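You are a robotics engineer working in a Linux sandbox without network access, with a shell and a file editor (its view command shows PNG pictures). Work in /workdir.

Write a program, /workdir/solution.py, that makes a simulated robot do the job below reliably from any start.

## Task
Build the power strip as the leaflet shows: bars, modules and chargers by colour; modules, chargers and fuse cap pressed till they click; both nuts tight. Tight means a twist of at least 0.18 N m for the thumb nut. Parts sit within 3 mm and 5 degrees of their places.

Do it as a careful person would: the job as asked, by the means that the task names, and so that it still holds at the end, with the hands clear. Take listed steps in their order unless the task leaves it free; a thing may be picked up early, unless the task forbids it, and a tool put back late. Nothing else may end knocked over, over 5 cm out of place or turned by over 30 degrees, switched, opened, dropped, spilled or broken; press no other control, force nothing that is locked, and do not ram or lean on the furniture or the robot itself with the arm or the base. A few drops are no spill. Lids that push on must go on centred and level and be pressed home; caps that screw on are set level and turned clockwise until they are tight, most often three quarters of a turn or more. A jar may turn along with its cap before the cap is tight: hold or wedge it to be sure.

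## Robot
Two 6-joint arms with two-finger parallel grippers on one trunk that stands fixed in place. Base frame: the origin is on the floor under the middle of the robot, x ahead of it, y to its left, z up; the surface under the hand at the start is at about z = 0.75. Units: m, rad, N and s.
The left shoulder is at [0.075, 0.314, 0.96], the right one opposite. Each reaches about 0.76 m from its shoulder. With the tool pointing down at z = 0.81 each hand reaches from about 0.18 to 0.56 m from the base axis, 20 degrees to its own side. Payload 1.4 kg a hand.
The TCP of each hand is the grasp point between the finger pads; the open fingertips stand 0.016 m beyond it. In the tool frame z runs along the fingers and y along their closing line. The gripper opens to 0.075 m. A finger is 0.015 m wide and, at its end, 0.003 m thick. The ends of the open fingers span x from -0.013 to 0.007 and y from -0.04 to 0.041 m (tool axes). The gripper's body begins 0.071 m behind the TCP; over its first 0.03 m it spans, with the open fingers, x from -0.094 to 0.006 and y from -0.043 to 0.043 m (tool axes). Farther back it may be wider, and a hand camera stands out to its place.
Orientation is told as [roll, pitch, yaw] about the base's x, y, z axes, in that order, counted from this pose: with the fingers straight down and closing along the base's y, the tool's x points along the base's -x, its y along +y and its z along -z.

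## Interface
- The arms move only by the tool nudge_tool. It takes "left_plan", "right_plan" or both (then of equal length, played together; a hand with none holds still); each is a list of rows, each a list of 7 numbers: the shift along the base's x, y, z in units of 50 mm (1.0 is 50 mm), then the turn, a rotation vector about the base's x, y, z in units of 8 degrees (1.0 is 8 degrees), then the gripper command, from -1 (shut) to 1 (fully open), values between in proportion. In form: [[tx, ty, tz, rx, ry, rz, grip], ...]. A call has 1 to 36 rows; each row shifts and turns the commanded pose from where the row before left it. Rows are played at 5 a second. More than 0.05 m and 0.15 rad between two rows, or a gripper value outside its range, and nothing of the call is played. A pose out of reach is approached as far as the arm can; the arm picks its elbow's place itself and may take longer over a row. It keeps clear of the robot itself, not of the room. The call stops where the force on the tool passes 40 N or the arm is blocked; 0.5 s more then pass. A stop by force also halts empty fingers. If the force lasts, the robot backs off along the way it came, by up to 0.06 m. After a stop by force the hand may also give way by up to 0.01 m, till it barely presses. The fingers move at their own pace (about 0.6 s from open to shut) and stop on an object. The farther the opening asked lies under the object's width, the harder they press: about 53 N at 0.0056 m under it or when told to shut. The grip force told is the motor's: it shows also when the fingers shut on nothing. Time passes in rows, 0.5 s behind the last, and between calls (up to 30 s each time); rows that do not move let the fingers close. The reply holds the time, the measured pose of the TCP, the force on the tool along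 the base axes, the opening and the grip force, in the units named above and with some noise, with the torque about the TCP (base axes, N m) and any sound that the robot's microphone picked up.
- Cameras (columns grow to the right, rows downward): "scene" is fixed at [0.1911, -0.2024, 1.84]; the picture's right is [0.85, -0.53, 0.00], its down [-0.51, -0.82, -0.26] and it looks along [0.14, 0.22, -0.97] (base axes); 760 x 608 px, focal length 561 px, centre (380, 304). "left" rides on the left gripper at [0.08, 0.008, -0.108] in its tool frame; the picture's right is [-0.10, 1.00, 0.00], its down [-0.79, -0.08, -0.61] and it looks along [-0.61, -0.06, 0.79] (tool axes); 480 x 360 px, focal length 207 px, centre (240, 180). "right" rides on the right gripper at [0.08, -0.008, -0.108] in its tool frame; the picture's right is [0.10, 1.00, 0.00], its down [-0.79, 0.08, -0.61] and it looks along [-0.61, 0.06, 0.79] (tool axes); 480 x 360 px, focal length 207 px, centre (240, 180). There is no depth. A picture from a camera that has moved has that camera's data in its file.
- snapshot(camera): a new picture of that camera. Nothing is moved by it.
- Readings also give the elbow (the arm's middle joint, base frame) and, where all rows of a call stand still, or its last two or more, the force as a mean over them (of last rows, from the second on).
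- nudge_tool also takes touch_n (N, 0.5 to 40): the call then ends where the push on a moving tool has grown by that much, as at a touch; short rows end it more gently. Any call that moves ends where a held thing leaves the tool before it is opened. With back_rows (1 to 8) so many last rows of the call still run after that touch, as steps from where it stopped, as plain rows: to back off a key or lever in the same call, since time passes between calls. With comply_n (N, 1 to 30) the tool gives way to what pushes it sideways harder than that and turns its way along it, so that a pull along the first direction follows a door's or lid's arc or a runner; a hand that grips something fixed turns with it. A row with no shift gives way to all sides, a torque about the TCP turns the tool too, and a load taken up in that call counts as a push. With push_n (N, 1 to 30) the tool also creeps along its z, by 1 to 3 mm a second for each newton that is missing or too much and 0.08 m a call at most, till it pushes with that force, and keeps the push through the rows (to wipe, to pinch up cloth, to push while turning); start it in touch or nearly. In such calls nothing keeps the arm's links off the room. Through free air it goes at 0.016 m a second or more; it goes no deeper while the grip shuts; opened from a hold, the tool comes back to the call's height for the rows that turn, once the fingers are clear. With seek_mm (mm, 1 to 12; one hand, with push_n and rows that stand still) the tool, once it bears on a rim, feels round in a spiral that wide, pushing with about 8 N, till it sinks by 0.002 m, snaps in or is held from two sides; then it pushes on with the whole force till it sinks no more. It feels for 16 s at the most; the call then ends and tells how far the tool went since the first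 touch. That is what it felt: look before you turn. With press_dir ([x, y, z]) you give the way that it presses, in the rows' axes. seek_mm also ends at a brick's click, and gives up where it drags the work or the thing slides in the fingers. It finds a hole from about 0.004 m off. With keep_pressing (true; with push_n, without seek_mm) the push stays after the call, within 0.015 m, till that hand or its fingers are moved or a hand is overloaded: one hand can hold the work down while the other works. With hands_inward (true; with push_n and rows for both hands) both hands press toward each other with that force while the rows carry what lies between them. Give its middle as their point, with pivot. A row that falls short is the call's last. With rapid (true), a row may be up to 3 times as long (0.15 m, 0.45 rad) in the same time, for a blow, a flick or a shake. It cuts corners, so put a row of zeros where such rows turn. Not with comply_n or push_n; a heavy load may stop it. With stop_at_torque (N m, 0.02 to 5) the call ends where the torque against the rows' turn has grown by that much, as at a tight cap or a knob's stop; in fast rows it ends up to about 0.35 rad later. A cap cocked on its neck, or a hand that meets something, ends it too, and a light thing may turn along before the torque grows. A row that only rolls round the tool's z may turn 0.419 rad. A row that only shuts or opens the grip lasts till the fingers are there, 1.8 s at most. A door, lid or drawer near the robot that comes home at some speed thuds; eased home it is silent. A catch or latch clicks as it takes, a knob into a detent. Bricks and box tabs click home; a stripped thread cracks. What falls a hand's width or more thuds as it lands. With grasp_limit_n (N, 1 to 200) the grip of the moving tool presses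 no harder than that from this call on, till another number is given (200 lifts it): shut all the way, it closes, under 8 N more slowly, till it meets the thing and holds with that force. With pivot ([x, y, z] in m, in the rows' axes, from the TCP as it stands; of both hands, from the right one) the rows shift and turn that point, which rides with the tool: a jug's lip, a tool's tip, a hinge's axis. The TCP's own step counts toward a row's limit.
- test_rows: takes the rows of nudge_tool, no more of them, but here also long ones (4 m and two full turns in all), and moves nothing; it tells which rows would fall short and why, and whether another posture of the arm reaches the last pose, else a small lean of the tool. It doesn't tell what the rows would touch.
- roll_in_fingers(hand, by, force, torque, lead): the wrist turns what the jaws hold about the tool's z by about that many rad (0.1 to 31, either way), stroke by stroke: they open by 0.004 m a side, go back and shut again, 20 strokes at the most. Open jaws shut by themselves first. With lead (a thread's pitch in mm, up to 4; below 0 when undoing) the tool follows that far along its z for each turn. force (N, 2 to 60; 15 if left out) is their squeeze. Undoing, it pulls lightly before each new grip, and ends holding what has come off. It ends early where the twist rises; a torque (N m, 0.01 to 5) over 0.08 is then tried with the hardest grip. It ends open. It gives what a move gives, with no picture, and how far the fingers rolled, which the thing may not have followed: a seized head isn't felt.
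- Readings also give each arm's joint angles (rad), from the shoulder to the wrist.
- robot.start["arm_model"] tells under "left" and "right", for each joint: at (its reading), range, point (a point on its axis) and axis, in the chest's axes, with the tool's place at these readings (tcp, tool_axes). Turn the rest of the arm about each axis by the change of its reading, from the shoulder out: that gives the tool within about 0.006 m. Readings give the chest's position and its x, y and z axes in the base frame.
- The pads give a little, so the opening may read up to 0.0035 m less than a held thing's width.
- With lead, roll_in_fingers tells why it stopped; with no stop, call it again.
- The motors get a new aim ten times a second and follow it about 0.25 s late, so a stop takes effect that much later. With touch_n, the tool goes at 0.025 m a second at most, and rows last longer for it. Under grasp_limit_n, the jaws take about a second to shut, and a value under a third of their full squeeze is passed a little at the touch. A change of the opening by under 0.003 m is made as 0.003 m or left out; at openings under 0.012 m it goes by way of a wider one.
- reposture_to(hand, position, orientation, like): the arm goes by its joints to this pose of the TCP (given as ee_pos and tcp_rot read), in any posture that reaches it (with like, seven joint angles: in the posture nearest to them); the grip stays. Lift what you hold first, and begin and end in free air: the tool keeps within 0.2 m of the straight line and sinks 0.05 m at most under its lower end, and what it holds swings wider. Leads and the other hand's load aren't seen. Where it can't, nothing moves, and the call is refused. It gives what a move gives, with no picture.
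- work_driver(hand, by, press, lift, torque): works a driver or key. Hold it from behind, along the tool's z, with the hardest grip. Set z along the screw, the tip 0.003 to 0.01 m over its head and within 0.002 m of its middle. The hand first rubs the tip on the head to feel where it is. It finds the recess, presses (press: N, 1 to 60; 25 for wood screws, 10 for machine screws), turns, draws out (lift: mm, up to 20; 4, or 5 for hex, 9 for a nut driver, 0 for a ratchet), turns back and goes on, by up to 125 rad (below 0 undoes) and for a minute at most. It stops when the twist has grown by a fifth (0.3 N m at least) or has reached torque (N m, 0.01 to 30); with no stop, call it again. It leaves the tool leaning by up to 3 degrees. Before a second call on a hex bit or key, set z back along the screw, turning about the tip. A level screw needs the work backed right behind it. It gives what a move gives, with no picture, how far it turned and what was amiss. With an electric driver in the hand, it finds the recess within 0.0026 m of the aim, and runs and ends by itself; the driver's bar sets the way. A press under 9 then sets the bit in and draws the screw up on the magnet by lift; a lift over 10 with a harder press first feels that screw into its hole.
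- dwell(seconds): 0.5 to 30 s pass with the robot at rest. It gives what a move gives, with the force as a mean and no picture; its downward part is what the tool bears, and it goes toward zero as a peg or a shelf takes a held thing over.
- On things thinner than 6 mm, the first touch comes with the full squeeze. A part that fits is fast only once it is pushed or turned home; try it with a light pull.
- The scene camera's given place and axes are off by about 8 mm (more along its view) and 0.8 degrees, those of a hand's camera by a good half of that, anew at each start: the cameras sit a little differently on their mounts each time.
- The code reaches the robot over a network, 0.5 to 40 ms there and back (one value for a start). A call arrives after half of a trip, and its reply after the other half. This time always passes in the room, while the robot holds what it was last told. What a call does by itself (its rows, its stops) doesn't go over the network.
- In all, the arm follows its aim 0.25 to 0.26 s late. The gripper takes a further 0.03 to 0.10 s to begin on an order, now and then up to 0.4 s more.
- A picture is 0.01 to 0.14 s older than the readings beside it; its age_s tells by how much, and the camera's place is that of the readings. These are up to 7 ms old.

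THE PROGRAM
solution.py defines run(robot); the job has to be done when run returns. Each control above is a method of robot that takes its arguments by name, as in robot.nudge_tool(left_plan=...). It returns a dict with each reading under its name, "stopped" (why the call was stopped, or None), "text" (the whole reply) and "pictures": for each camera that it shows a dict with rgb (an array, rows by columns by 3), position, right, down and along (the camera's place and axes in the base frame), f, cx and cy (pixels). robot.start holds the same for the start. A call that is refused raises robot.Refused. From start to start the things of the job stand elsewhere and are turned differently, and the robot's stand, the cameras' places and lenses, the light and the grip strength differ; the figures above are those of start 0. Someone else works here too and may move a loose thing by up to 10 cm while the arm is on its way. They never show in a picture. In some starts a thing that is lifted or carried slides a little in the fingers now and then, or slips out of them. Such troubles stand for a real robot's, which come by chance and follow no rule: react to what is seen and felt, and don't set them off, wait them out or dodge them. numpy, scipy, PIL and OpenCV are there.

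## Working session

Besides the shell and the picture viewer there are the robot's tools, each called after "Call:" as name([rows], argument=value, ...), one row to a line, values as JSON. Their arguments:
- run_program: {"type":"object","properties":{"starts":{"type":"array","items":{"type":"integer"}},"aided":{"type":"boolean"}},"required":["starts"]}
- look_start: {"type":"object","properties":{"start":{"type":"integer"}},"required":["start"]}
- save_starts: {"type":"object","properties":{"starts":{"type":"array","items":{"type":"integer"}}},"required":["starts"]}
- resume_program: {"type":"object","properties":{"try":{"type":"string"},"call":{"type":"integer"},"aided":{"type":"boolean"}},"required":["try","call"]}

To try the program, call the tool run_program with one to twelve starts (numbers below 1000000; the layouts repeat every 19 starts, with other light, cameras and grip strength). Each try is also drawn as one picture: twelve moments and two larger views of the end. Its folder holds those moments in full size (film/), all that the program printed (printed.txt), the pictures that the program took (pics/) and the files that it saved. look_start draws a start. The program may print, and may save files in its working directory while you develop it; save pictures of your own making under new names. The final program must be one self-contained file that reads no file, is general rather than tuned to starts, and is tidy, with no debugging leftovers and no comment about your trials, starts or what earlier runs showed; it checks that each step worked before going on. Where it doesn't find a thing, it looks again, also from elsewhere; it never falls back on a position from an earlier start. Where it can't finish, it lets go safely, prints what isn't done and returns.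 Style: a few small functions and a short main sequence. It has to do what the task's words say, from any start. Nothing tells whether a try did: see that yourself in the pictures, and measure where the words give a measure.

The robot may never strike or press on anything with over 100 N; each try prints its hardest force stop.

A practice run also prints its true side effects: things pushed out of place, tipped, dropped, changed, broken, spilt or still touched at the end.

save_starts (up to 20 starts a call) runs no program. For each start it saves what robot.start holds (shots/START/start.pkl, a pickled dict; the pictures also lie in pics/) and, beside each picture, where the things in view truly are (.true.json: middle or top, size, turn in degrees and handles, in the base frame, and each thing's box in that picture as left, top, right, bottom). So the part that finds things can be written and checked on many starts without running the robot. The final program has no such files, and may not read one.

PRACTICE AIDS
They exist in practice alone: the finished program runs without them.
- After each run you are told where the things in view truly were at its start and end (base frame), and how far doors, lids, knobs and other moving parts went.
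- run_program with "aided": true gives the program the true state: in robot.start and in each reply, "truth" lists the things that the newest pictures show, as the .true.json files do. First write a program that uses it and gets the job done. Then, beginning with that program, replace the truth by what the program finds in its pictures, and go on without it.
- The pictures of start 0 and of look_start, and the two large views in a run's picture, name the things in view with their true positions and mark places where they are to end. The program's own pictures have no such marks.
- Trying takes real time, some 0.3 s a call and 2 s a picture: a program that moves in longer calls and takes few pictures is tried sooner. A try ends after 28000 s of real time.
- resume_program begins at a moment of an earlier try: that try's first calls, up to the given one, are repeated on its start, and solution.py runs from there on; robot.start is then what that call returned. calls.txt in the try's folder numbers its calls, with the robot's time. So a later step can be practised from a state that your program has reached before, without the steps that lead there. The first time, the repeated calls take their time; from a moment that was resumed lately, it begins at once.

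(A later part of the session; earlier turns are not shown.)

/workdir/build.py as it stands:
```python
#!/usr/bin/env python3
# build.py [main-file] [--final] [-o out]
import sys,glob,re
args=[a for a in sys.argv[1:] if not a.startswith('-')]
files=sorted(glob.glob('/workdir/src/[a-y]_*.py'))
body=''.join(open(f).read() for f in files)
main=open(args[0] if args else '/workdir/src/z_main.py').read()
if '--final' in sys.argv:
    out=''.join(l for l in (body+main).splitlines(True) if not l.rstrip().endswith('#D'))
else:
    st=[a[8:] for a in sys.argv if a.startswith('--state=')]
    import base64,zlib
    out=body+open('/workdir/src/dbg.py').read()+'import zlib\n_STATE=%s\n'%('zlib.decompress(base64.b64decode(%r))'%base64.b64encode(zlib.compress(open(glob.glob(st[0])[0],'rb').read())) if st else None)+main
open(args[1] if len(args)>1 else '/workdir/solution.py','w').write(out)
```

```bash
cd /workdir && cat src/k_skills.py src/y_job.py src/z_final.py src/z_main.py
```

```text
# ---------------------------------------------------------------- picking up and setting down

def backed(hand, height):
    """A tool pose drawn up along the fingers' faces."""
    return moved(hand, unit(Z - hand[2, 1] * hand[:3, 1]) * height)


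def park(rig, arm):
    if not arm.held and size(gap(arm.where(), lookout(arm, *PARKED))[:3]) > 0.04:
        rig.follow(arm, route(rig.world, arm, lookout(arm, *PARKED)))


def travel(rig, arm, T):
    park(rig, rig.other(arm))
    rig.follow(arm, route(rig.world, arm, T), rest=2)


def distance(part, point):
    inside = apply(inv(part.where()), point)
    return size(inside - np.clip(inside, part.shape.low, part.shape.high))


def slips(part, eye=None):
    """How a part may have moved since it was last seen: it slides down and swings between the fingers, or is nudged on the table.

    Left out is what this eye could not tell: a hand sees its own bar edge on, the other one sees small parts
    from too far, and a shaded bar shows no ends."""
    if not isinstance(part.parent, Arm):
        return [] if part.parent else [np.diag(doubt((4, 4, 0), (0, 0, 1.5 if part.long else 6)) ** 2)]
    slide = np.r_[part.parent.where()[2, :3] * [4 * MM, 0, 4 * MM], 0, 0, 0]
    swing = carried(PAD, part.local)[:, 4] * 6 * DEG
    if eye and (part.kind == "bar" if eye is part.parent else not part.long):
        return []
    if part.shape is SHADED_BAR:
        return [np.diag(doubt(0.2, 0.2) ** 2) + np.outer(swing, swing) / 4]
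    return [np.diag(doubt((2 if part.long else 0.8, 0.3, 1.5), 0.5) ** 2) + np.outer(slide, slide) + np.outer(swing, swing)]


def look(rig, arm, *wanted):
    """Measures the wanted things and those near a hand in a new picture. Gives those that are where they should be.

    The fuse is too slim to be told from the fingers that hold it."""
    view, world = rig.view(arm), rig.world
    near = [p for p in world.parts if p.kind != "leaflet" and not (p.kind == "fuse" and p is arm.held)
            and (p in wanted or distance(p, arm.where()[:3, 3]) < 0.08)]
    for part in near:
        if part.shape is SHADED_BAR and part.parent is rig.other(arm):
            world.loosen(part, slips(part)[0] / 16)
    seen = [p for p in sorted(near, key=lambda p: p is not arm.held) if (world.see(arm, view, p, slips(p, arm)) or 0) >= p.proof]
    return seen + [part.parent for part in seen]


def screened(arm):
    """Tells whether the robot's chest is in the way of a hand's camera."""
    return overhang(apply(arm.where(), SIGHT_LINE)) > 0.012


def sunk(world, part):
    """A part's pose, lowered onto whatever lies under it."""
    return raised(part.where(), -max(Relief(world, [part]).room(part.where()[None], part.shape.points, 0)[0], 0))


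def view_from(rig, arm, T):
    arm.opening = OPEN
    travel(rig, arm, T)
    return rig.view(arm)


def examine(rig, part, record=0.6):
    """Looks at a dropped part from near by and from three sides. Tells whether it is there."""
    world, place, views = rig.world, apply(part.where(), part.shape.middle), []
    for side in (-80, 0, 80):
        posts = np.array([hand_pose(place + Z * height, side + yaw, pitch) @ shifted(z=-30)
                          for height in (0.03, 0.06) for yaw in (-25, 0, 25) for pitch in (-15, 5, 25, 45)])
        costs = hand_costs(rig.arms, Relief(world), raised(posts, -0.01), 0.06) + 50 * posts[:, 2, 3]
        if np.isfinite(costs.min()):
            views.append(view_from(rig, rig.arms[costs.min(1).argmin()], posts[costs.min(0).argmin()]))
    part.inspected, record = True, record - 0.15 * (part.kind == "fuse")
    with world.looking_back():
        return not views or settle_on(world, views, part, with_tumbles(world, views, part, [(part.where(), doubt(2, 3))]), record)


def find_again(rig, part):
    """Looks for a part around where it was last, then from ever more places. After many failures it may have been knocked over."""
    last, views = sunk(rig.world, part), []
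    posts = [(arm, lookout(arm, *place)) for arm in rig.arms for place in other_lookouts()]
    posts.sort(key=lambda post: size(post[1][:3, 3] - last[:3, 3]))
    part.shape, part.inspected = SHAPES[part.name], False
    part.dropped = (part.dropped or len(part.failed) > 2) and last[0, 3] > 0 and not part.long
    for group, reach, record in ((posts[:4], 0.16, 0.6), (posts[4:8], 0.3, 0.55), (posts[8:], 0.3 if part.dropped else 2, 0.4)):
        views += [view_from(rig, *post) for post in sorted(group, key=lambda post: post[0].side)]
        if identify(rig, views, part, size(GRID - last[:2, 3]) < reach, [(last, doubt(mm, mm)) for mm in (2, 5, 10)]):
            if part.parent or not part.dropped or examine(rig, part, record):
                return
    part.parent, part.local = None, last
    raise Trouble("it was not found")


def inspect(rig, arm, part):
    """Makes sure, from near by, that a part on its side does not lie the other way round."""
    part.inspected, before = True, part.where()
    if before[2, 2] < 0.5 and not part.long:
        guesses = [(T, lying_doubt(part, 4, 4)) for T in lookalikes(part, before)]
        views, known = [rig.view(arm)], rig.world.saved()
        if settle_on(rig.world, views, part, guesses) and size(gap(part.where(), before)[3:]) > 1:
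            raise Trouble("it lies another way round")
        rig.world.restore(known)


def check_markings(rig, arm, module):
    """Makes sure that a module does not stand a quarter turn from how it was thought to."""
    view, T = rig.view(arm), inv(arm.where() @ arm.mount) @ module.where()
    if markings(view, module.shape, T @ turned(Z, 90)) > markings(view, module.shape, T) + 0.1:
        module.local = module.local @ turned(Z, 90)
        raise Trouble("it stands another way round")


def gape(world, part, hand, width):
    """How far the fingers can open around a part."""
    relief = Relief(world, [part])
    fitting = [extra for extra, margin in GAPES if relief.room(hand[None], fingers_at(width + extra), margin)[0] > 0]
    return min(width + max(fitting, default=GAPES[-1][0] + MM), OPEN)


def let_go(rig, arm, part):
    arm.held = None
    rig.ease(arm)
    rig.grip(arm, gape(rig.world, part, arm.where(), arm.width + MM))
    rig.line(arm, backed(arm.where(), 0.045))


def approach(rig, arm, part, grasp, width):
    """Brings the open fingers around a part, looking at it on the way. By a flat bar the nearer finger keeps close to its edge."""
    tips = apply(part.where() @ grasp, fingers_at(width + 0.025))[:, 2].min()
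    clear = apply(part.where(), part.shape.corners)[:, 2].max() - tips + 6 * MM
    arm.opening = min(width + 0.025, OPEN)
    above = backed(part.where() @ grasp, clear + 0.02)
    travel(rig, arm, moved(above, X * overhang(apply(above, SIGHT_LINE))))
    if not part.inspected:
        inspect(rig, arm, part)
    for _ in range(2):
        if part not in look(rig, arm, part) and not screened(arm):
            rig.world.forget(part)
            raise Trouble("it is not where it was")
        if part.kind == "module" and not part.fallen():
            check_markings(rig, arm, part)
        arm.opening = gape(rig.world, part, part.where() @ grasp, width)
        hand = moved(part.where() @ grasp, X * (arm.opening / 2 - 12 * MM) * (width == BAR_HEIGHT))
        rig.reach(arm, backed(hand, clear), 1.5 * MM)
    rig.reach(arm, hand, (2.5 if part.kind == "bar" else 1.2) * MM)
    if clear < 11 * MM:
        rig.line(arm, hand, press=3, learn=0)
        if width == BAR_HEIGHT and arm.where()[0, 3] > hand[0, 3] + 2 * MM:
            raise Trouble("a finger has come down on it")


def holds(arm):
    return arm.held and arm.width > max(arm.held_width - 5 * MM, 0.8 * MM)


def lift(rig, arm):
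    """Draws the held part up, ever harder if it sticks."""
    top = raised(arm.where(), 0.03)
    for pull in (0, 3, 6, 10, 15, 21):
        rig.line(arm, top, 0.006, press=-pull, learn=0)
        if arm.where()[2, 3] > top[2, 3] - 0.014:
            break
    else:
        raise Trouble("it is stuck")
    if pull:
        rig.follow(arm, [arm.q], learn=0)


def pick(rig, arm, part, taken, held, width):
    world, giver, tips = rig.world, part.parent, not np.allclose(taken, held)
    part.taken, leans = part.where() @ taken, size(gap(taken, held)[3:]) > 14 * DEG
    approach(rig, arm, part, taken @ shifted(z=-6 * leans), width)
    if leans:
        rig.line(arm, part.where() @ taken, press=2, learn=0)
    look(rig, arm); told(part)  #D
    part.homes += [part.where()] * (giver not in rig.arms)
    for squeeze in (6,) if tips else (15, 200) if part.long and width != BAR_HEIGHT else (200,):
        rig.grip(arm, 0, squeeze)
    if not max(width - 4 * MM, MM) < arm.width < width + (6 if tips else 1.8 if part.kind == "bar" else 4) * MM:
        part.stuck += width == BAR_HEIGHT and bool(part.failed)
        raise Trouble("the fingers did not close on it")
    world.attach(part, arm, doubt((0.5, 4, 0.5), (40 if tips else 3, 1, 5)))
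    world.expect(part, inv(held), doubt((50, 0.5, 50), (1, 50, 1)))
    arm.held, arm.held_width, part.shape = part, width, SHAPES[part.name]
    if giver in rig.arms:
        let_go(rig, giver, part)
    else:
        lift(rig, arm)
    if tips:
        rig.grip(arm, 0)
    if part not in look(rig, arm, part) and not ((part.long or part.kind == "fuse" or screened(arm)) and holds(arm)):
        raise Trouble("it is not held as it should be")
    told(part); note("in hand", gap(part.local, inv(held)), arm.width)  #D


def on_free_spots(rig, part, rests):
    """Poses at which a part rests in one of these ways, where it lies or where other parts lay."""
    spots = rig.spots + [part.where()[:2, 3]] * (part.parent is None)
    stops = np.concatenate([pose([*spot, 0]) @ turned(Z, yaw) @ rests for spot in spots for yaw in range(0, 360, 15)])
    return list(stops[Relief(rig.world, [part]).room(stops, part.shape.points[::3], 4) > -MM])


def free_stops(rig, part):
    """Poses at which a part can be left for a while; for the plate, farther out on its stand."""
    tipped = part.parent is None and part.tipped()
    if part.kind == "plate" and part.parent is None and part.where()[0, 3] < CHEST_HIGH[0] + 0.07:
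        return [moved(part.where(), X * out) for out in (0.02, 0.026, 0.032)]
    if part.long or part.kind == "fuse" and not tipped:
        return []
    return on_free_spots(rig, part, [lying(part.shape, pose(axes=part.where()[:3, :3])) if tipped else usual_rests(part)[-1]])


def set_down(rig, arm, T):
    part = arm.held
    travel(rig, arm, raised(T, 0.02) @ inv(part.local))
    look(rig, arm)
    with suppress(Trouble):
        rig.reach(arm, raised(T, 5 * MM) @ inv(part.local), 1.5 * MM)
    rig.line(arm, T @ inv(part.local), 0.004, press=1.5, learn=0)
    part.shape = SHAPES[part.name]
    rig.world.put(part, None, T, lying_doubt(part, 3, 4))
    let_go(rig, arm, part)


def shove(rig, arm, part, grasp):
    """Pushes a flat bar a little away from the robot, clear of any low thing on which the nearer finger would stand."""
    approach(rig, arm, part, grasp, BAR_HEIGHT)
    start = arm.where()
    outward = start[:3, 1] * np.sign(start[0, 1]) * [1, 1, 0]
    for way in np.arange(12, 50, 4) * MM:
        rig.follow(arm, [arm.joints_for(moved(start, outward * way))], press=1.5, learn=0)
        pushed = max(gap(arm.where(), start)[:3] @ outward - (arm.width - BAR_HEIGHT) / 2, 0)
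        if pushed > 6 * MM:
            break
    rig.world.put(part, None, moved(part.where(), outward * pushed * 0.8), lying_doubt(part, 4, 4))
    rig.follow(arm, [arm.q], press=1.5, learn=0)


def offer(rig, part):
    """Lifts a bar that lies flat by its edges and holds it up tilted, so that the other hand can take it by its faces."""
    T = part.where()
    side = 1 if T[1, 3] > 0 else -1
    lying_ahead = turned(Z, 90 * np.sign(T[1, 0]) - heading(T[:3, 0])) @ pose(axes=T[:3, :3])
    meeting = pose([0.35, -0.06 * side, 0.87]) @ turned(Z, -50 * side) @ turned(Y, -45) @ lying_ahead
    arm, grasp, _ = cheapest_way(rig.world, part, Grasps(part, [45 * side * np.sign(T[1, 0])]), [meeting], [])
    if not part.homes and T[0, 3] < 0.57:
        shove(rig, arm, part, grasp[0])
    pick(rig, arm, part, *grasp)
    travel(rig, arm, meeting @ inv(part.local))
    return Grasps(part, [-10 * side * np.sign(T[1, 0])])


LEANS = np.array([hand_pose(Z * 0, 0, pitch) for pitch in range(-40, 56, 5)])


def put_away(rig, arm):
    """Sets the held part down where it came from or on a free spot: upright, or else so that it can be taken to be turned on."""
    part, stands, relief = arm.held, arm.held.kind in FALLEN_HOLDS, Relief(rig.world, [arm.held])
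    tilted = on_free_spots(rig, part, [lying(part.shape, lean @ part.local) for lean in LEANS]) if stands else []
    stops = np.array([*part.homes, *free_stops(rig, part), *tilted])
    hands, tilts = stops @ inv(part.local), stands * tilt(stops)
    costs = hand_costs([arm], relief, hands, arm.width, 0.02)[0] + 0.3 * tilts
    again = [hand_costs(rig.arms, relief, hands[tilts > 55] @ PAD @ turned(Y, pitch) @ inv(PAD), arm.width, 0.045) for pitch in (-65, 65)]
    costs[tilts > 55] += np.min(again, (0, 1)).clip(0, 15)
    set_down(rig, arm, stops[costs.argmin()] if np.isfinite(costs.min()) else sunk(rig.world, part))


def turn_up(rig, part):
    """Takes up a fallen part, turns it as near to upright as the hand can, and lets it tip the rest of the way."""
    grasps = Grasps(part)
    grasps.costs += 0.6 * tilt(LEANS[:, None] @ np.linalg.inv(grasps.held)).min(0)
    arm, grasp, _ = cheapest_way(rig.world, part, grasps, [part.where()], [])
    pick(rig, arm, part, *grasp)
    put_away(rig, arm)
    note("TURNED", part.name, tilt(part.where()))  #D
    if not examine(rig, part):
        find_again(rig, part)


def roomiest_step(relief, part):
    """The short step over the table that frees a part best and brings it within easier reach."""
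    steps, lowest = np.c_[disc(0.05), np.zeros((16, 4))], apply(part.where(), part.shape.corners)[:, 2].min()
    ends = [many_moved(raised(part.where(), TABLE - lowest), steps * share) for share in (0.5, 1)]
    crowding = sum(relief.room(end, part.shape.points, margin) < -4 * MM for end in ends for margin in (0, 4, 7, 12, 18))
    return steps[np.argmin(crowding + 300 * (ends[1][:, 0, 3] - 0.42) ** 2 + RANDOM.random(len(steps)))]


def drag(rig, part):
    """Draws a part that no hand can take aside, with the shut fingertips pressed on its top."""
    relief, above = Relief(rig.world, [part]), pose(apply(part.where(), part.shape.middle) + Z) @ DOWN
    top, step = above[:3, 3] - Z * part.shape.cast(inv(above) @ part.where(), Z[None])[0], roomiest_step(relief, part)
    hands = np.array([hand_pose(top, yaw, pitch) @ shifted(z=-16) for yaw in range(-120, 121, 15) for pitch in range(0, 56, 5)])
    costs = hand_costs(rig.arms, relief, hands, 0, 0.02)
    if np.isfinite(costs.min()):
        arm, hand = rig.arms[costs.min(1).argmin()], hands[costs.min(0).argmin()]
        arm.opening = 0
< truncated lines 302-315 >
...rig.world.put(part, rig.chassis, raised(part.seat, depth * MM * (len(pushes) > 1)), doubt((1, 1, 3), 2))
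    part.dropped = True
    rig.world.attach(part, None, doubt(1, 1))
    rig.world.forget(part)


def measure_held(rig, arm):
    """Measures the held part anew; a small one that does not show has slid far down."""
    part = arm.held
    part.shape = SHAPES[part.name]
    rig.world.attach(part, arm, slips(part)[0] * part.long)
    if part not in look(rig, arm, part) and not (part.long or part.kind == "fuse"):
        rig.world.put(part, arm, inv(arm.where()) @ raised(part.where(), -0.014), slips(part)[0])
        look(rig, arm, part)


def free_hands(rig, for_good=False):
    """Empties the hands after trouble. On its way to its seat, a part that cannot be left on the table is kept for another try."""
    for arm in rig.arms:
        part = arm.held
        if holds(arm):
            measure_held(rig, arm)
            if for_good or part.seat is None or free_stops(rig, part):
                put_away(rig, arm)
        elif part or arm.opening == 0:
            if part:
                lose(rig, part)
            let_go(rig, arm, part)


# ---------------------------------------------------------------- putting in place

# For each kind: its height in place, how far above that it meets a rim, and is past it (mm), and the pushes that seat it (N).
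CLICK = [14, 22, 29, 34, 34]
TIGHT = 0.36
FITS = {"bar": (17, 20, 4, [5]), "deck": (28, 41, 31, [4]), "module": (33.1, 4, 3, CLICK), "block": (33, 36, 28, [4]),
        "plate": (53, 16, 3, [6]), "nut": (63, 6, 3, [2]), "fuse": (49, 16, 14.5, [14, 22, 30, 30]), "cap": (61, 12, 2.8, CLICK),
        "charger": (61.4, 16, 13, CLICK)}


def seats(part, end=0):
    """The poses on the chassis at which a part is in its place."""
    colour = "black" if part.kind in ("fuse", "cap") else part.name.split()[0]
    x, y = (0, BARS[colour]) if part.kind == "bar" else (BAYS.get(colour, end * STUD), 0)
    yaws = range(0, 360, {"deck": 360, "nut": 15, "fuse": 15, "cap": 15}.get(part.kind, 180))
    rolls = (0, 180) if part.kind == "bar" else (0,)
    return [shifted(x, y, FITS[part.kind][0]) @ turned(Z, yaw) @ turned(X, roll) for yaw in yaws for roll in rolls]


def offset(rig, part, seat):
    return gap(inv(rig.chassis.where()) @ part.where(), seat)


def holding_at(rig, part, seat, step):
    """The tool pose that holds a part this step away from its seat."""
    return rig.chassis.where() @ moved(seat, np.array(step)) @ inv(part.local)


def post_watcher(rig, arm, part, seat):
    """Brings the free hand's camera to where it sees a part go into its seat from the side."""
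    place, worker = (rig.chassis.where() @ seat)[:3, 3], apply(holding_at(rig, part, seat, Z * 0), BULK_POINTS)
    y = arm.side * max(place[1] * arm.side + (0.22 if part.long else 0.17), (worker[:, 1] * arm.side).max() + 0.125, -0.02)
    arm.opening = 0.02
    posts = np.array([hand_pose([place[0] + 0.03 - pitch * 2 * MM, y, 0.89], -10 * arm.side, pitch) for pitch in (5, 15, 25, 35)])
    travel(rig, arm, posts[reach_costs(arm, posts).argmin()])
    return arm


def watch_strip(rig, eyes, part):
    """Measures a part over the strip, and makes sure that the strip is where it was, or finds where it has been moved."""
    before = rig.world.saved()
    for spread in (0, 10, 30, 60):
        rig.world.loosen(rig.chassis, doubt((spread, spread, 0), (0, 0, spread / 10)))
        if all(rig.chassis in look(rig, eye, part, rig.chassis) for eye in eyes[::-1]):
            return
        rig.world.restore(before)
    if not any(rig.chassis in look(rig, eye, rig.chassis) for eye in eyes):
        raise Trouble("the chassis is not where it was")


def height_over(rig, part, seat):
    """How far a part's higher end is over its seat."""
    step = offset(rig, part, seat)
    return step[2] + abs(step[4]) * 0.135 * part.long


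def astray(rig, part, seat):
    """How far a part's farther end is beside its seat."""
    step = np.abs(offset(rig, part, seat))
    return step[1] + step[5] * 0.135 * part.long


def press_home(rig, arm, eyes, seat, pushes):
    """Pushes the held part down ever harder. Tells whether it snapped in or, if it is not meant to, got all the way down."""
    rig.line(arm, holding_at(rig, arm.held, seat, Z * 0), 0.005, press=1, learn=0)
    note("  off", offset(rig, arm.held, seat))  #D
    for push in pushes:
        if rig.follow(arm, [arm.q], rest=3, press=push, learn=0) or "snap" in rig.heard:
            break
    for ease in (3, 0.5)[push < 10:]:
        rig.follow(arm, [arm.q], press=ease, learn=0)
    rig.world.loosen(rig.chassis, doubt((1, 1, 0), (0, 0, 0.3)))
    for eye in eyes * (pushes is not CLICK):
        look(rig, eye, arm.held, rig.chassis)
    note("PRESSED", "snap" in rig.heard, push, offset(rig, arm.held, seat))  #D
    return "snap" in rig.heard if pushes is CLICK else height_over(rig, arm.held, seat) < 4 * MM


def shake(rig, arm, start):
    """Rubs a part that is caught on the studs to and fro, in ever new directions, while it presses lightly."""
    angles = start + np.arange(7) * 154 * DEG
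    rig.follow(arm, [arm.q + arm.strain(4 * np.r_[np.cos(a), np.sin(a), 0, 0, 0, 0]) for a in angles] + [arm.q], press=2, learn=0)
    rig.world.loosen(rig.chassis, doubt((1, 1, 0), (0, 0, 0.3)))


def search_step(rig, part, misses):
    """Where to try after so many misses: along a spiral that is as wide as the part's place is uncertain."""
    slopes = rig.world.relative(part, rig.chassis)[1][:2]
    stride = np.linalg.cholesky(slopes @ rig.world.cov @ slopes.T / 6 + np.eye(2) * (0.35 * MM) ** 2)
    return stride @ [np.cos(2.4 * misses), np.sin(2.4 * misses)] * np.sqrt(max(misses - 1, 0) * (1 + len(part.failed)))


def work_in(rig, arm, eyes, seat):
    """Lowers the held part into its seat; where it lands on a rim, it is lifted and tried at a new spot."""
    part, misses, stalls, last = arm.held, 0, 0, np.inf
    _, rim, depth, pushes = FITS[part.kind]
    hosts = [p for p in rig.kit if p.kind == "module" and p.fitted and abs(p.seat[0, 3] - seat[0, 3]) < part.shape.high[0]]
    seat = moved(seat, sum([offset(rig, host, host.seat)[:3] / len(hosts) for host in hosts], Z * 0) * [1, 1, 0])
    while misses < 14:
        felt = height_over(rig, part, seat)
        for eye in eyes:
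            look(rig, eye, part, rig.chassis, *hosts)
        height = height_over(rig, part, seat)
        stalls = 0 if max(felt, height) < last - MM else stalls + 1
        inside = height < depth * MM or "snap" in rig.heard
        if inside and press_home(rig, arm, eyes, seat, pushes):
            return
        blocked = bool(inside or stalls > 1 or stalls and arm.force[2] > 1.8)
        misses, depth = misses + blocked, height / MM - 1 if inside else depth + 0.3 * blocked
        if blocked and part.kind == "bar" and height > 15 * MM:
            step = offset(rig, part, seat)
            seat = moved(seat, X * (step[0] + 2.5 * MM * np.sign(step[4])))
        rise = 5 * MM if blocked else -max((4 + 3 * stalls) * MM, 0.6 * (height - rim * MM))
        aside = search_step(rig, part, misses)
        if blocked and part.kind == "plate" and height < 13 * MM and misses % 4:
            shake(rig, arm, misses)
        else:
            rig.follow(arm, arm.joints_for([holding_at(rig, part, seat, [*aside, height + rise * share]) for share in (0.5, 1)]),
                       learn=0.5 if height + rise > (rim + 2) * MM else np.array([0.4, 0.4, 0, 0, 0, 0.4]) * (not stalls))
        last = np.inf if blocked else height
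        note("  off", round(height * 1e3, 1), offset(rig, part, seat), aside * 1e3, blocked, arm.force)  #D
    raise Trouble("it does not go in")


def sits(rig, eyes, part, seat):
    """Tells whether a part that has been let go shows in its seat."""
    if part.kind == "fuse":
        rig.world.put(part, rig.chassis, seat, doubt(1, 2))
    seen = any([part in look(rig, eye, part) for eye in eyes])
    note("PLACED", part.name, seen, offset(rig, part, seat)); told(part); told(rig.chassis)  #D
    return seen and np.hypot(astray(rig, part, seat), 0.75 * offset(rig, part, seat)[2]) < (2.4 if part.kind == "bar" else 3.3) * MM


def fit(rig, arm, part, seat):
    """Puts the held part into its seat, lets go, and checks that it has stayed there."""
    inject(rig, arm, part, holding_at(rig, part, seat, Z * (FITS[part.kind][1] + 25) * MM))  #D
    travel(rig, arm, holding_at(rig, part, seat, Z * (FITS[part.kind][1] + 25) * MM))
    eyes, rig.heard = [arm, post_watcher(rig, rig.other(arm), part, seat)], ""
    keep("over " + part.name, rig)  #D
    watch_strip(rig, eyes, part)
    if part.kind == "bar":
        part.shape, part.measured_in = SHADED_BAR, None
    work_in(rig, arm, eyes, seat)
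    if part.kind == "bar" and astray(rig, part, seat) > 2 * MM:
        raise Trouble("it has missed its clips")
    part.fitted = FITS[part.kind][3] is CLICK
    rig.world.attach(part, rig.chassis, doubt(1.5, 2))
    let_go(rig, arm, part)
    if not (sits(rig, eyes, part, seat) or part.fitted):
        raise Trouble("it does not sit in its place")
    rig.world.expect(part, seat, doubt((1, 1, 1), (0.3, 0.3, 30)) if part.kind in ("nut", "fuse", "cap") else doubt((1, 0.8, 0.3), (0.3, 0.3, 1)))
    part.fitted = True


def twist_home(rig, arm):
    """Twists ever harder; tells whether what is held withstands the twist of a tight nut."""
    for twist in np.arange(0.5, 1.5, 0.1):
        rig.follow(arm, [arm.q], rest=2, press=2, twist=twist, learn=0)
        if arm.torque[2] > TIGHT:
            return True
    return False


def tighten(rig, nut):
    """Screws a nut down by quarter turns till it is tight."""
    stroke = np.array([turned(Z, -angle) for angle in np.arange(0, 106, 7.5)])
    grasps = np.array([shifted(z=8) @ turned(Z, yaw) @ turned(Y, -pitch) @ DOWN @ inv(PAD)
                       for yaw in np.arange(22.5, 360, 45) for pitch in range(-10, 41, 5)])
    costs = np.array([reach_costs(arm, nut.where() @ stroke[:, None] @ grasps, 0.01).clip(0, 99).mean(0) for arm in rig.arms])
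    arm, grasp = rig.arms[costs.min(1).argmin()], grasps[costs.min(0).argmin()]
    approach(rig, arm, nut, grasp, 26.4 * MM)
    joints, opening = arm.joints_for(nut.where() @ stroke[:13] @ grasp), arm.opening
    rig.world.put(nut, rig.chassis, raised(nut.seat, -5.5 * MM), doubt((0.5, 0.5, 2), (0.3, 0.3, 15)))
    for _ in range(50):
        rig.grip(arm, 0)
        nut.strokes += 1
        if rig.follow(arm, joints[1:], press=2, learn=0, stop_at_torque=0.15) and twist_home(rig, arm):
            rig.follow(arm, [arm.q], learn=0)
            note("TIGHT", _, arm.torque[2])  #D
            if nut.strokes < 12:
                raise Trouble("it jams on its thread")
            return let_go(rig, arm, nut)
        rig.grip(arm, opening)
        rig.follow(arm, joints[size(joints - arm.q).argmin()::-1], learn=0.3)
    nut.fitted = False
    raise Trouble("it does not get tight")


def fetch(rig, part, places):
    """Takes a part up so that it can be brought to one of its places, if need be by way of spots from where it can be taken better."""
    part.seat, part.fitted = None, False
    for _ in range(6):
        if part.fallen():
            turn_up(rig, part)
            continue
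        grasps = offer(rig, part) if part.kind == "bar" and part.tipped() else Grasps(part)
        stops = free_stops(rig, part)
        arm, grasp, index = cheapest_way(rig.world, part, grasps, [rig.chassis.where() @ seat for seat in places], stops)
        pick(rig, arm, part, *grasp)
        if index < len(places):
            return places[index]
        set_down(rig, arm, stops[index - len(places)])
    raise Trouble("it cannot be taken the right way round")


# ---------------------------------------------------------------- the job

ATTEMPTS = 8


def leaflet_steps(rig):
    """Each part with its places, in the leaflet's order; parts of one kind go from left to right."""
    leftward, steps = np.sign(rig.chassis.where()[1, 0]), []
    for kind in FITS:
        parts = sorted([part for part in rig.kit if part.kind == kind], key=lambda part: -part.where()[1, 3] * (kind != "bar"))
        ends = (leftward, -leftward) if kind in ("block", "nut") else repeat(0)
        steps += sorted(zip(parts, map(seats, parts, ends)), key=lambda step: -leftward * step[1][0][0, 3])
    return steps


def install(rig, part, places):
    """Does what is still to be done for one part: find it, fetch it, fit it and, if it is a nut, tighten it."""
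    if part not in rig.world.parts:
        find_again(rig, part)
    if part.stuck > 1:
        part.stuck = 1
        drag(rig, part)
    if not (part.fitted and size(offset(rig, part, part.seat)[:2]) < 5 * MM):
        if part.parent not in rig.arms:
            part.seat = fetch(rig, part, places)
        fit(rig, part.parent, part, part.seat)
    if part.kind == "nut":
        tighten(rig, part)


def install_next(rig, steps):
    """Does the next step. A part that no hand could take waits till the others of its kind are out of its way."""
    steps.sort(key=lambda step: (list(FITS).index(step[0].kind), step[0].stuck > 0))
    part, places = steps[0]
    part.failed or note("===== install", part.name)  #D
    try:
        install(rig, part, places)
    except Trouble as trouble:
        part.failed.append(part.taken)
        raise Trouble(f"{part.name}: {trouble}")
    steps.pop(0)
    keep(part.name, rig)  #D


def attempt(rig, step, *details):
    """Tries a step till it has worked, and tells whether it did."""
    for _ in range(ATTEMPTS):
        try:
            free_hands(rig)
            step(rig, *details)
            return True
        except Trouble as trouble:
            print(trouble)
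            note("TROUBLE", trouble); keep("trouble", rig)  #D
    return False


def withdraw(rig):
    free_hands(rig, for_good=True)
    for arm in sorted(rig.arms, key=lambda arm: -arm.where()[2, 3]):
        park(rig, arm)


def run(robot):
    rig = Rig(robot)
    steps = leaflet_steps(rig) if attempt(rig, take_stock) else []
    if steps and all(attempt(rig, install_next, steps) for _ in range(len(steps))):
        print("The power strip is built.")
    else:
        print("Not done:", ", ".join(part.name for part, _ in steps) or "the whole power strip")
    if not attempt(rig, withdraw):
        print("Not done: the hands are not clear")
def run(robot):
    robot = Spy(robot)
    try:
        if _STATE: rig, = revive(robot, _STATE)
        else:
            rig = Rig(robot); assert attempt(rig, take_stock); rig.steps = leaflet_steps(rig); keep('stock', rig); note('MISSING', [p.name for p in rig.kit if p not in rig.world.parts])
        while rig.steps and attempt(rig, install_next, rig.steps): pass
        attempt(rig, withdraw)
        print('left', len(rig.steps), rig.steps[:1] and rig.steps[0][0].name)
    except Exception as e:
        import traceback; note(traceback.format_exc()); print('EXC', repr(e)[:200])
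```

```bash
cd /workdir && python3 build.py exp/m_green.py && cat exp/m_green.py && cat sm && du -sh runs && df -h /workdir | tail -1
```

```text
def run(robot):
    robot = Spy(robot)
    try:
        rig = Rig(robot); assert attempt(rig, take_stock); rig.steps = leaflet_steps(rig)
        rig.steps = [s for s in rig.steps if s[0].name == 'green bar']; keep('stock', rig)
        print(attempt(rig, install_next, rig.steps))
    except Exception as e:
        import traceback; note(traceback.format_exc()); print('EXC', repr(e)[:200])
    __import__('sys').stdout.flush(); __import__('sys').tracebacklimit = 0; raise SystemError('experiment')
#!/usr/bin/env python3
# summary of runs: sm RUN
import sys,glob,re
for d in sorted(glob.glob('/workdir/runs/%s*'%sys.argv[1]),key=lambda d:int(d.split('start')[1])):
    s=int(d.split('start')[1]); out=''; n=0; b=0
    try: L=open(d+'/log.txt').read().split('\n')
    except: print(d,'no log'); continue
    for l in L:
        if l.startswith('====='): w=l.split(); out+=' '+('T' if w[1]=='tighten' else (w[2][:3] if len(w)>3 else '')+w[-1][:2].upper()); b=0
        elif l.startswith('  off') and 'True' in l: b+=1
        elif l.startswith('PRESSED'): w=l.split(); out+=(':h%d'%b if b else '')+(':s'+w[2] if w[1]=='True' else ':NOSNAP' if int(w[2])>33 else ''); b=0
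        elif l.startswith('PLACED'):
            v=[float(x) for x in l[l.index('[')+1:l.index(']')].split()]
            if 'False' in l: out+=':unseen'
            elif max(map(abs,v[:3]))>2.5 or max(map(abs,v[3:]))>4: out+=':'+re.sub(' +',' ',l[l.index('['):])
        elif l.startswith('TIGHT'): out+=':'+'/'.join(l.split()[1:])
        elif l.startswith('TROUBLE'): out+=' <<'+l[8:]+'>>'; b=0
        elif l.startswith('MISSING') and '[]' not in l: out+=l
        elif l.startswith('#'):
            n=l.split()[0]
            if 'heard' in l and 'snap' not in l: out+=' {%s %s}'%(n,l[l.index('heard'):][:40])
            if 'stopped' in l and 'torque grew' not in l: out+=' {%s %s}'%(n,l[l.index('stopped'):][15:90])
        elif 'Error' in l: out+=' '+l
    print('== %d L%d %s:'%(s,s%19,n)+out)
34G	runs
/dev/vda        252G   36G   46G  44% /
```

Call:
run_program(starts=[22,212,136,155,60,41,79,216], aided=true)

```text
start 22: the program crashed; ended at 186 s after 114 calls; force stops 0; side effects: none; picture: runs/053_start22/film.png
truly, at the start (base frame, m): strip chassis middle [0.438, 0.021, 0.784], turned -87.0 degrees; brown bus bar middle [0.546, 0.212, 0.761], turned -87.0 degrees; green bus bar middle [0.61, 0.211, 0.751], turned -87.0 degrees; blue bus bar middle [0.513, 0.21, 0.761], turned -87.0 degrees; module deck middle [0.567, -0.182, 0.766], turned -87.0 degrees; face plate middle [0.303, 0.011, 0.764], turned -85.0 degrees; end block middle [0.323, -0.413, 0.76], turned -152.0 degrees; end block middle [0.485, -0.289, 0.76], turned -168.0 degrees; cartridge fuse middle [0.448, 0.357, 0.769], turned -87.0 degrees; fuse module middle [0.372, 0.393, 0.766], turned -97.0 degrees; lamp module middle [0.371, 0.267, 0.765], turned -87.0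 degrees; white socket module middle [0.275, 0.397, 0.764], turned 56.0 degrees; red socket module middle [0.443, 0.289, 0.764], turned -91.0 degrees; blue socket module middle [0.3, 0.26, 0.764], turned -51.0 degrees; usb module middle [0.449, 0.505, 0.764], turned 151.0 degrees; thumb nut middle [0.349, -0.251, 0.758], turned 94.0 degrees
truly, at the end (base frame, m): strip chassis middle [0.438, 0.021, 0.784], turned -87.0 degrees; brown bus bar middle [0.546, 0.212, 0.761], turned -87.0 degrees; green bus bar middle [0.438, 0.023, 0.767], turned -87.0 degrees; blue bus bar middle [0.513, 0.21, 0.761], turned -87.0 degrees; module deck middle [0.567, -0.182, 0.766], turned -87.0 degrees; face plate middle [0.303, 0.011, 0.764], turned -85.0 degrees; end block middle [0.323, -0.413, 0.76], turned -152.0 degrees; end block middle [0.485, -0.289, 0.76], turned -168.0 degrees; cartridge fuse middle [0.448, 0.357, 0.769], turned -87.0 degrees; fuse module middle [0.372, 0.393, 0.766], turned -97.0 degrees; lamp module middle [0.371, 0.267, 0.765], turned -87.0 degrees; white socket module middle [0.275, 0.397, 0.764], turned 56.0 degrees; red socket module middle [0.443, 0.289, 0.764], turned -91.0 degrees; blue socket module middle [0.3, 0.26, 0.764], turned -51.0 degrees; usb module middle [0.449, 0.505, 0.764], turned 151.0 degrees; thumb nut middle [0.349, -0.251, 0.758], turned 94.0 degrees
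True
SystemError: experiment

start 212: the program crashed; ended at 209 s after 142 calls; force stops 0; side effects: none; picture: runs/053_start212/film.png
truly, at the start (base frame, m): strip chassis middle [0.438, 0.021, 0.784], turned -87.0 degrees; brown bus bar middle [0.546, 0.212, 0.761], turned -87.0 degrees; green bus bar middle [0.61, 0.211, 0.751], turned -87.0 degrees; blue bus bar middle [0.513, 0.21, 0.761], turned -87.0 degrees; module deck middle [0.567, -0.182, 0.766], turned -87.0 degrees; face plate middle [0.303, 0.011, 0.764], turned -85.0 degrees; end block middle [0.323, -0.413, 0.76], turned -152.0 degrees; end block middle [0.485, -0.289, 0.76], turned -168.0 degrees; cartridge fuse middle [0.448, 0.357, 0.769], turned -87.0 degrees; fuse module middle [0.372, 0.393, 0.766], turned -97.0 degrees; lamp module middle [0.371, 0.267, 0.765], turned -87.0 degrees; white socket module middle [0.275, 0.397, 0.764], turned 56.0 degrees; red socket module middle [0.443, 0.289, 0.764], turned -91.0 degrees; blue socket module middle [0.3, 0.26, 0.764], turned -51.0 degrees; usb module middle [0.449, 0.505, 0.764], turned 151.0 degrees; thumb nut middle [0.349, -0.251, 0.758], turned 94.0 degrees
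truly, at the end (base frame, m): strip chassis middle [0.438, 0.021, 0.784], turned -87.0 degrees; brown bus bar middle [0.546, 0.212, 0.761], turned -87.0 degrees; green bus bar middle [0.438, 0.02, 0.767], turned -87.0 degrees; blue bus bar middle [0.513, 0.21, 0.761], turned -87.0 degrees; module deck middle [0.567, -0.182, 0.766], turned -87.0 degrees; face plate middle [0.303, 0.011, 0.764], turned -85.0 degrees; end block middle [0.323, -0.413, 0.76], turned -152.0 degrees; end block middle [0.485, -0.289, 0.76], turned -168.0 degrees; cartridge fuse middle [0.448, 0.357, 0.769], turned -87.0 degrees; fuse module middle [0.372, 0.393, 0.766], turned -97.0 degrees; lamp module middle [0.371, 0.267, 0.765], turned -87.0 degrees; white socket module middle [0.275, 0.397, 0.764], turned 56.0 degrees; red socket module middle [0.443, 0.289, 0.764], turned -91.0 degrees; blue socket module middle [0.3, 0.26, 0.764], turned -51.0 degrees; thumb nut middle [0.349, -0.251, 0.758], turned 94.0 degrees; thumb nut middle [0.345, -0.304, 0.758], turned 135.0 degrees
True
SystemError: experiment

start 136: the program crashed; ended at 222 s after 175 calls; force stops 0; side effects: none; picture: runs/053_start136/film.png
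truly, at the start (base frame, m): strip chassis middle [0.438, 0.021, 0.784], turned -87.0 degrees; brown bus bar middle [0.546, 0.212, 0.761], turned -87.0 degrees; green bus bar middle [0.61, 0.211, 0.751], turned -87.0 degrees; blue bus bar middle [0.513, 0.21, 0.761], turned -87.0 degrees; module deck middle [0.567, -0.182, 0.766], turned -87.0 degrees; face plate middle [0.303, 0.011, 0.764], turned -85.0 degrees; end block middle [0.323, -0.413, 0.76], turned -152.0 degrees; end block middle [0.485, -0.289, 0.76], turned -168.0 degrees; cartridge fuse middle [0.448, 0.357, 0.769], turned -87.0 degrees; fuse module middle [0.372, 0.393, 0.766], turned -97.0 degrees; lamp module middle [0.371, 0.267, 0.765], turned -87.0 degrees; white socket module middle [0.275, 0.397, 0.764], turned 56.0 degrees; red socket module middle [0.443, 0.289, 0.764], turned -91.0 degrees; blue socket module middle [0.3, 0.26, 0.764], turned -51.0 degrees; usb module middle [0.449, 0.505, 0.764], turned 151.0 degrees; thumb nut middle [0.349, -0.251, 0.758], turned 94.0 degrees
truly, at the end (base frame, m): strip chassis middle [0.438, 0.021, 0.784], turned -87.0 degrees; brown bus bar middle [0.546, 0.212, 0.761], turned -87.0 degrees; green bus bar middle [0.438, 0.022, 0.767], turned -87.0 degrees; blue bus bar middle [0.513, 0.21, 0.761], turned -87.0 degrees; module deck middle [0.567, -0.182, 0.766], turned -87.0 degrees; face plate middle [0.303, 0.011, 0.764], turned -85.0 degrees; end block middle [0.323, -0.413, 0.76], turned -152.0 degrees; end block middle [0.485, -0.289, 0.76], turned -168.0 degrees; cartridge fuse middle [0.448, 0.357, 0.769], turned -87.0 degrees; fuse module middle [0.372, 0.393, 0.766], turned -97.0 degrees; lamp module middle [0.371, 0.267, 0.765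], turned -87.0 degrees; white socket module middle [0.275, 0.397, 0.764], turned 56.0 degrees; red socket module middle [0.443, 0.289, 0.764], turned -91.0 degrees; blue socket module middle [0.3, 0.26, 0.764], turned -51.0 degrees; usb module middle [0.449, 0.505, 0.764], turned 151.0 degrees; thumb nut middle [0.349, -0.251, 0.758], turned 94.0 degrees
True
SystemError: experiment

start 155: the program crashed; ended at 192 s after 113 calls; force stops 0; side effects: none; picture: runs/053_start155/film.png
truly, at the start (base frame, m): strip chassis middle [0.438, 0.021, 0.784], turned -87.0 degrees; brown bus bar middle [0.546, 0.212, 0.761], turned -87.0 degrees; green bus bar middle [0.61, 0.211, 0.751], turned -87.0 degrees; blue bus bar middle [0.513, 0.21, 0.761], turned -87.0 degrees; module deck middle [0.567, -0.182, 0.766], turned -87.0 degrees; face plate middle [0.303, 0.011, 0.764], turned -85.0 degrees; end block middle [0.323, -0.413, 0.76], turned -152.0 degrees; end block middle [0.485, -0.289, 0.76], turned -168.0 degrees; cartridge fuse middle [0.448, 0.357, 0.769], turned -87.0 degrees; fuse module middle [0.372, 0.393, 0.766], turned -97.0 degrees; lamp module middle [0.371, 0.267, 0.765], turned -87.0 degrees; white socket module middle [0.275, 0.397, 0.764], turned 56.0 degrees; red socket module middle [0.443, 0.289, 0.764], turned -91.0 degrees; blue socket module middle [0.3, 0.26, 0.764], turned -51.0 degrees; usb module middle [0.449, 0.505, 0.764], turned 151.0 degrees; thumb nut middle [0.349, -0.251, 0.758], turned 94.0 degrees
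truly, at the end (base frame, m): strip chassis middle [0.438, 0.021, 0.784], turned -87.0 degrees; brown bus bar middle [0.546, 0.212, 0.761], turned -87.0 degrees; green bus bar middle [0.438, 0.022, 0.767], turned -87.0 degrees; blue bus bar middle [0.513, 0.21, 0.761], turned -87.0 degrees; module deck middle [0.567, -0.182, 0.766], turned -87.0 degrees; face plate middle [0.303, 0.011, 0.764], turned -85.0 degrees; end block middle [0.323, -0.413, 0.76], turned -152.0 degrees; end block middle [0.485, -0.289, 0.76], turned -168.0 degrees; cartridge fuse middle [0.448, 0.357, 0.769], turned -87.0 degrees; fuse module middle [0.372, 0.393, 0.766], turned -97.0 degrees; lamp module middle [0.371, 0.267, 0.765], turned -87.0 degrees; white socket module middle [0.275, 0.397, 0.764], turned 56.0 degrees; red socket module middle [0.443, 0.289, 0.764], turned -91.0 degrees; blue socket module middle [0.3, 0.26, 0.764], turned -51.0 degrees; usb module middle [0.449, 0.505, 0.764], turned 151.0 degrees; thumb nut middle [0.349, -0.251, 0.758], turned 94.0 degrees
True
SystemError: experiment

start 60: the program crashed; ended at 224 s after 170 calls; force stops 0; side effects: none; picture: runs/053_start60/film.png
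truly, at the start (base frame, m): strip chassis middle [0.438, 0.021, 0.784], turned -87.0 degrees; brown bus bar middle [0.546, 0.212, 0.761], turned -87.0 degrees; green bus bar middle [0.61, 0.211, 0.751], turned -87.0 degrees; blue bus bar middle [0.513, 0.21, 0.761], turned -87.0 degrees; module deck middle [0.567, -0.182, 0.766], turned -87.0 degrees; face plate middle [0.303, 0.011, 0.764], turned -85.0 degrees; end block middle [0.323, -0.413, 0.76], turned -152.0 degrees; end block middle [0.485, -0.289, 0.76], turned -168.0 degrees; cartridge fuse middle [0.448, 0.357, 0.769], turned -87.0 degrees; fuse module middle [0.372, 0.393, 0.766], turned -97.0 degrees; lamp module middle [0.371, 0.267, 0.765], turned -87.0 degrees; white socket module middle [0.275, 0.397, 0.764], turned 56.0 degrees; red socket module middle [0.443, 0.289, 0.764], turned -91.0 degrees; blue socket module middle [0.3, 0.26, 0.764], turned -51.0 degrees; usb module middle [0.449, 0.505, 0.764], turned 151.0 degrees; thumb nut middle [0.349, -0.251, 0.758], turned 94.0 degrees
truly, at the end (base frame, m): strip chassis middle [0.438, 0.021, 0.784], turned -87.0 degrees; brown bus bar middle [0.546, 0.212, 0.761], turned -87.0 degrees; green bus bar middle [0.438, 0.023, 0.767], turned -87.0 degrees; blue bus bar middle [0.513, 0.21, 0.761], turned -87.0 degrees; module deck middle [0.567, -0.182, 0.766], turned -87.0 degrees; face plate middle [0.303, 0.011, 0.764], turned -85.0 degrees; end block middle [0.323, -0.413, 0.76], turned -152.0 degrees; end block middle [0.485, -0.289, 0.76], turned -168.0 degrees; cartridge fuse middle [0.448, 0.357, 0.769], turned -87.0 degrees; fuse module middle [0.372, 0.393, 0.766], turned -97.0 degrees; lamp module middle [0.371, 0.267, 0.765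], turned -87.0 degrees; white socket module middle [0.275, 0.397, 0.764], turned 56.0 degrees; red socket module middle [0.443, 0.289, 0.764], turned -91.0 degrees; blue socket module middle [0.3, 0.26, 0.764], turned -51.0 degrees; usb module middle [0.449, 0.505, 0.764], turned 151.0 degrees; thumb nut middle [0.349, -0.251, 0.758], turned 94.0 degrees
green bar: the hand cannot get there
True
SystemError: experiment

start 41: the program crashed; ended at 188 s after 111 calls; force stops 0; side effects: none; picture: runs/053_start41/film.png
truly, at the start (base frame, m): strip chassis middle [0.438, 0.021, 0.784], turned -87.0 degrees; brown bus bar middle [0.546, 0.212, 0.761], turned -87.0 degrees; green bus bar middle [0.61, 0.211, 0.751], turned -87.0 degrees; blue bus bar middle [0.513, 0.21, 0.761], turned -87.0 degrees; module deck middle [0.567, -0.182, 0.766], turned -87.0 degrees; face plate middle [0.303, 0.011, 0.764], turned -85.0 degrees; end block middle [0.323, -0.413, 0.76], turned -152.0 degrees; end block middle [0.485, -0.289, 0.76], turned -168.0 degrees; cartridge fuse middle [0.448, 0.357, 0.769], turned -87.0 degrees; fuse module middle [0.372, 0.393, 0.766], turned -97.0 degrees; lamp module middle [0.371, 0.267, 0.765], turned -87.0 degrees; white socket module middle [0.275, 0.397, 0.764], turned 56.0 degrees; red socket module middle [0.443, 0.289, 0.764], turned -91.0 degrees; blue socket module middle [0.3, 0.26, 0.764], turned -51.0 degrees; usb module middle [0.449, 0.505, 0.764], turned 151.0 degrees; thumb nut middle [0.349, -0.251, 0.758], turned 94.0 degrees
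truly, at the end (base frame, m): strip chassis middle [0.438, 0.021, 0.784], turned -87.0 degrees; brown bus bar middle [0.546, 0.212, 0.761], turned -87.0 degrees; green bus bar middle [0.438, 0.023, 0.767], turned -87.0 degrees; blue bus bar middle [0.513, 0.21, 0.761], turned -87.0 degrees; module deck middle [0.567, -0.182, 0.766], turned -87.0 degrees; face plate middle [0.303, 0.011, 0.764], turned -85.0 degrees; end block middle [0.323, -0.413, 0.76], turned -152.0 degrees; end block middle [0.485, -0.289, 0.76], turned -168.0 degrees; cartridge fuse middle [0.448, 0.357, 0.769], turned -87.0 degrees; fuse module middle [0.372, 0.393, 0.766], turned -97.0 degrees; lamp module middle [0.371, 0.267, 0.765], turned -87.0 degrees; white socket module middle [0.275, 0.397, 0.764], turned 56.0 degrees; red socket module middle [0.443, 0.289, 0.764], turned -91.0 degrees; blue socket module middle [0.3, 0.26, 0.764], turned -51.0 degrees; usb module middle [0.449, 0.505, 0.764], turned 151.0 degrees; thumb nut middle [0.349, -0.251, 0.758], turned 94.0 degrees
True
SystemError: experiment

start 79: the program crashed; ended at 189 s after 112 calls; force stops 0; side effects: none; picture: runs/053_start79/film.png
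truly, at the start (base frame, m): strip chassis middle [0.438, 0.021, 0.784], turned -87.0 degrees; brown bus bar middle [0.546, 0.212, 0.761], turned -87.0 degrees; green bus bar middle [0.61, 0.211, 0.751], turned -87.0 degrees; blue bus bar middle [0.513, 0.21, 0.761], turned -87.0 degrees; module deck middle [0.567, -0.182, 0.766], turned -87.0 degrees; face plate middle [0.303, 0.011, 0.764], turned -85.0 degrees; end block middle [0.323, -0.413, 0.76], turned -152.0 degrees; end block middle [0.485, -0.289, 0.76], turned -168.0 degrees; cartridge fuse middle [0.448, 0.357, 0.769], turned -87.0 degrees; fuse module middle [0.372, 0.393, 0.766], turned -97.0 degrees; lamp module middle [0.371, 0.267, 0.765], turned -87.0 degrees; white socket module middle [0.275, 0.397, 0.764], turned 56.0 degrees; red socket module middle [0.443, 0.289, 0.764], turned -91.0 degrees; blue socket module middle [0.3, 0.26, 0.764], turned -51.0 degrees; usb module middle [0.449, 0.505, 0.764], turned 151.0 degrees; thumb nut middle [0.349, -0.251, 0.758], turned 94.0 degrees
truly, at the end (base frame, m): strip chassis middle [0.438, 0.021, 0.784], turned -87.0 degrees; brown bus bar middle [0.546, 0.212, 0.761], turned -87.0 degrees; green bus bar middle [0.438, 0.022, 0.767], turned -87.0 degrees; blue bus bar middle [0.513, 0.21, 0.761], turned -87.0 degrees; module deck middle [0.567, -0.182, 0.766], turned -87.0 degrees; face plate middle [0.303, 0.011, 0.764], turned -85.0 degrees; end block middle [0.323, -0.413, 0.76], turned -152.0 degrees; end block middle [0.485, -0.289, 0.76], turned -168.0 degrees; cartridge fuse middle [0.448, 0.357, 0.769], turned -87.0 degrees; lamp module middle [0.371, 0.267, 0.765], turned -87.0 degrees; white socket module middle [0.275, 0.397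, 0.764], turned 56.0 degrees; red socket module middle [0.443, 0.289, 0.764], turned -91.0 degrees; blue socket module middle [0.3, 0.26, 0.764], turned -51.0 degrees; thumb nut middle [0.349, -0.251, 0.758], turned 94.0 degrees; thumb nut middle [0.345, -0.304, 0.758], turned 135.0 degrees; fuse cap middle [0.276, 0.482, 0.762], turned 150.0 degrees
True
SystemError: experiment

start 216: the program crashed; ended at 210 s after 126 calls; force stops 0; side effects: none; picture: runs/053_start216/film.png
truly, at the start (base frame, m): strip chassis middle [0.329, 0.059, 0.784], turned 95.0 degrees; brown bus bar middle [0.446, 0.262, 0.761], turned -87.0 degrees; green bus bar middle [0.508, 0.271, 0.751], turned -84.0 degrees; blue bus bar middle [0.413, 0.26, 0.761], turned -87.0 degrees; module deck middle [0.468, -0.128, 0.766], turned -90.0 degrees; face plate middle [0.205, 0.063, 0.764], turned -84.0 degrees; end block middle [0.411, -0.397, 0.76], turned 22.0 degrees; end block middle [0.33, -0.439, 0.76], turned -177.0 degrees; cartridge fuse middle [0.348, 0.407, 0.769], turned -87.0 degrees; fuse module middle [0.279, 0.428, 0.766], turned -88.0 degrees; lamp module middle [0.287, 0.339, 0.765], turned -89.0 degrees; white socket module middle [0.184, 0.451, 0.764], turned -32.0 degrees; red socket module middle [0.35, 0.302, 0.764], turned 4.0 degrees; blue socket module middle [0.189, 0.339, 0.764], turned -72.0 degrees; usb module middle [0.416, 0.461, 0.764], turned -100.0 degrees; thumb nut middle [0.381, -0.219, 0.758], turned -110.0 degrees
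truly, at the end (base frame, m): strip chassis middle [0.329, 0.059, 0.784], turned 95.0 degrees; brown bus bar middle [0.446, 0.262, 0.761], turned -87.0 degrees; green bus bar middle [0.329, 0.06, 0.767], turned -85.0 degrees; blue bus bar middle [0.413, 0.26, 0.761], turned -87.0 degrees; module deck middle [0.468, -0.128, 0.766], turned -90.0 degrees; face plate middle [0.205, 0.063, 0.764], turned -84.0 degrees; end block middle [0.411, -0.397, 0.76], turned 22.0 degrees; end block middle [0.33, -0.439, 0.76], turned -177.0 degrees; cartridge fuse middle [0.348, 0.407, 0.769], turned -87.0 degrees; fuse module middle [0.279, 0.428, 0.766], turned -88.0 degrees; lamp module middle [0.287, 0.339, 0.765], turned -89.0 degrees; white socket module middle [0.184, 0.451, 0.764], turned -32.0 degrees; red socket module middle [0.35, 0.302, 0.764], turned 4.0 degrees; blue socket module middle [0.189, 0.339, 0.764], turned -72.0 degrees; usb module middle [0.416, 0.461, 0.764], turned -100.0 degrees; thumb nut middle [0.381, -0.219, 0.758], turned -110.0 degrees
True
SystemError: experiment
```

```bash
cd /workdir && ./sm 053; python3 build.py && rm -rf /tmp/src_054 && cp -r src /tmp/src_054 && ls runs | head -400 | cut -d_ -f1 | uniq -c | tr '\n' ' '
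```

```text
== 22 L3 #114: greBA
== 41 L3 #111: greBA
== 60 L3 #170: greBA <<green bar: the hand cannot get there>>:h2
== 79 L3 #112: greBA
== 136 L3 #175: greBA:h4
== 155 L3 #113: greBA
== 212 L3 #142: greBA:h1
== 216 L7 #126: greBA
      1 002       1 003       3 004       1 005       1 006       4 007       9 008       1 009       1 010       1 011       1 012       1 013       1 014       1 015       1 016       1 017       4 018       1 019       4 020       1 021       1 022       1 023       1 024       1 025       1 026       1 027       1 028       1 029       1 030       1 031       8 032       1 033      10 034       1 035      10 036       2 037      10 038      10 039       1 040      10 041      10 042       5 043       8 044      10 045       1 046      10 047       1 048       1 049       1 050       8 051       8 052       8 053 
```

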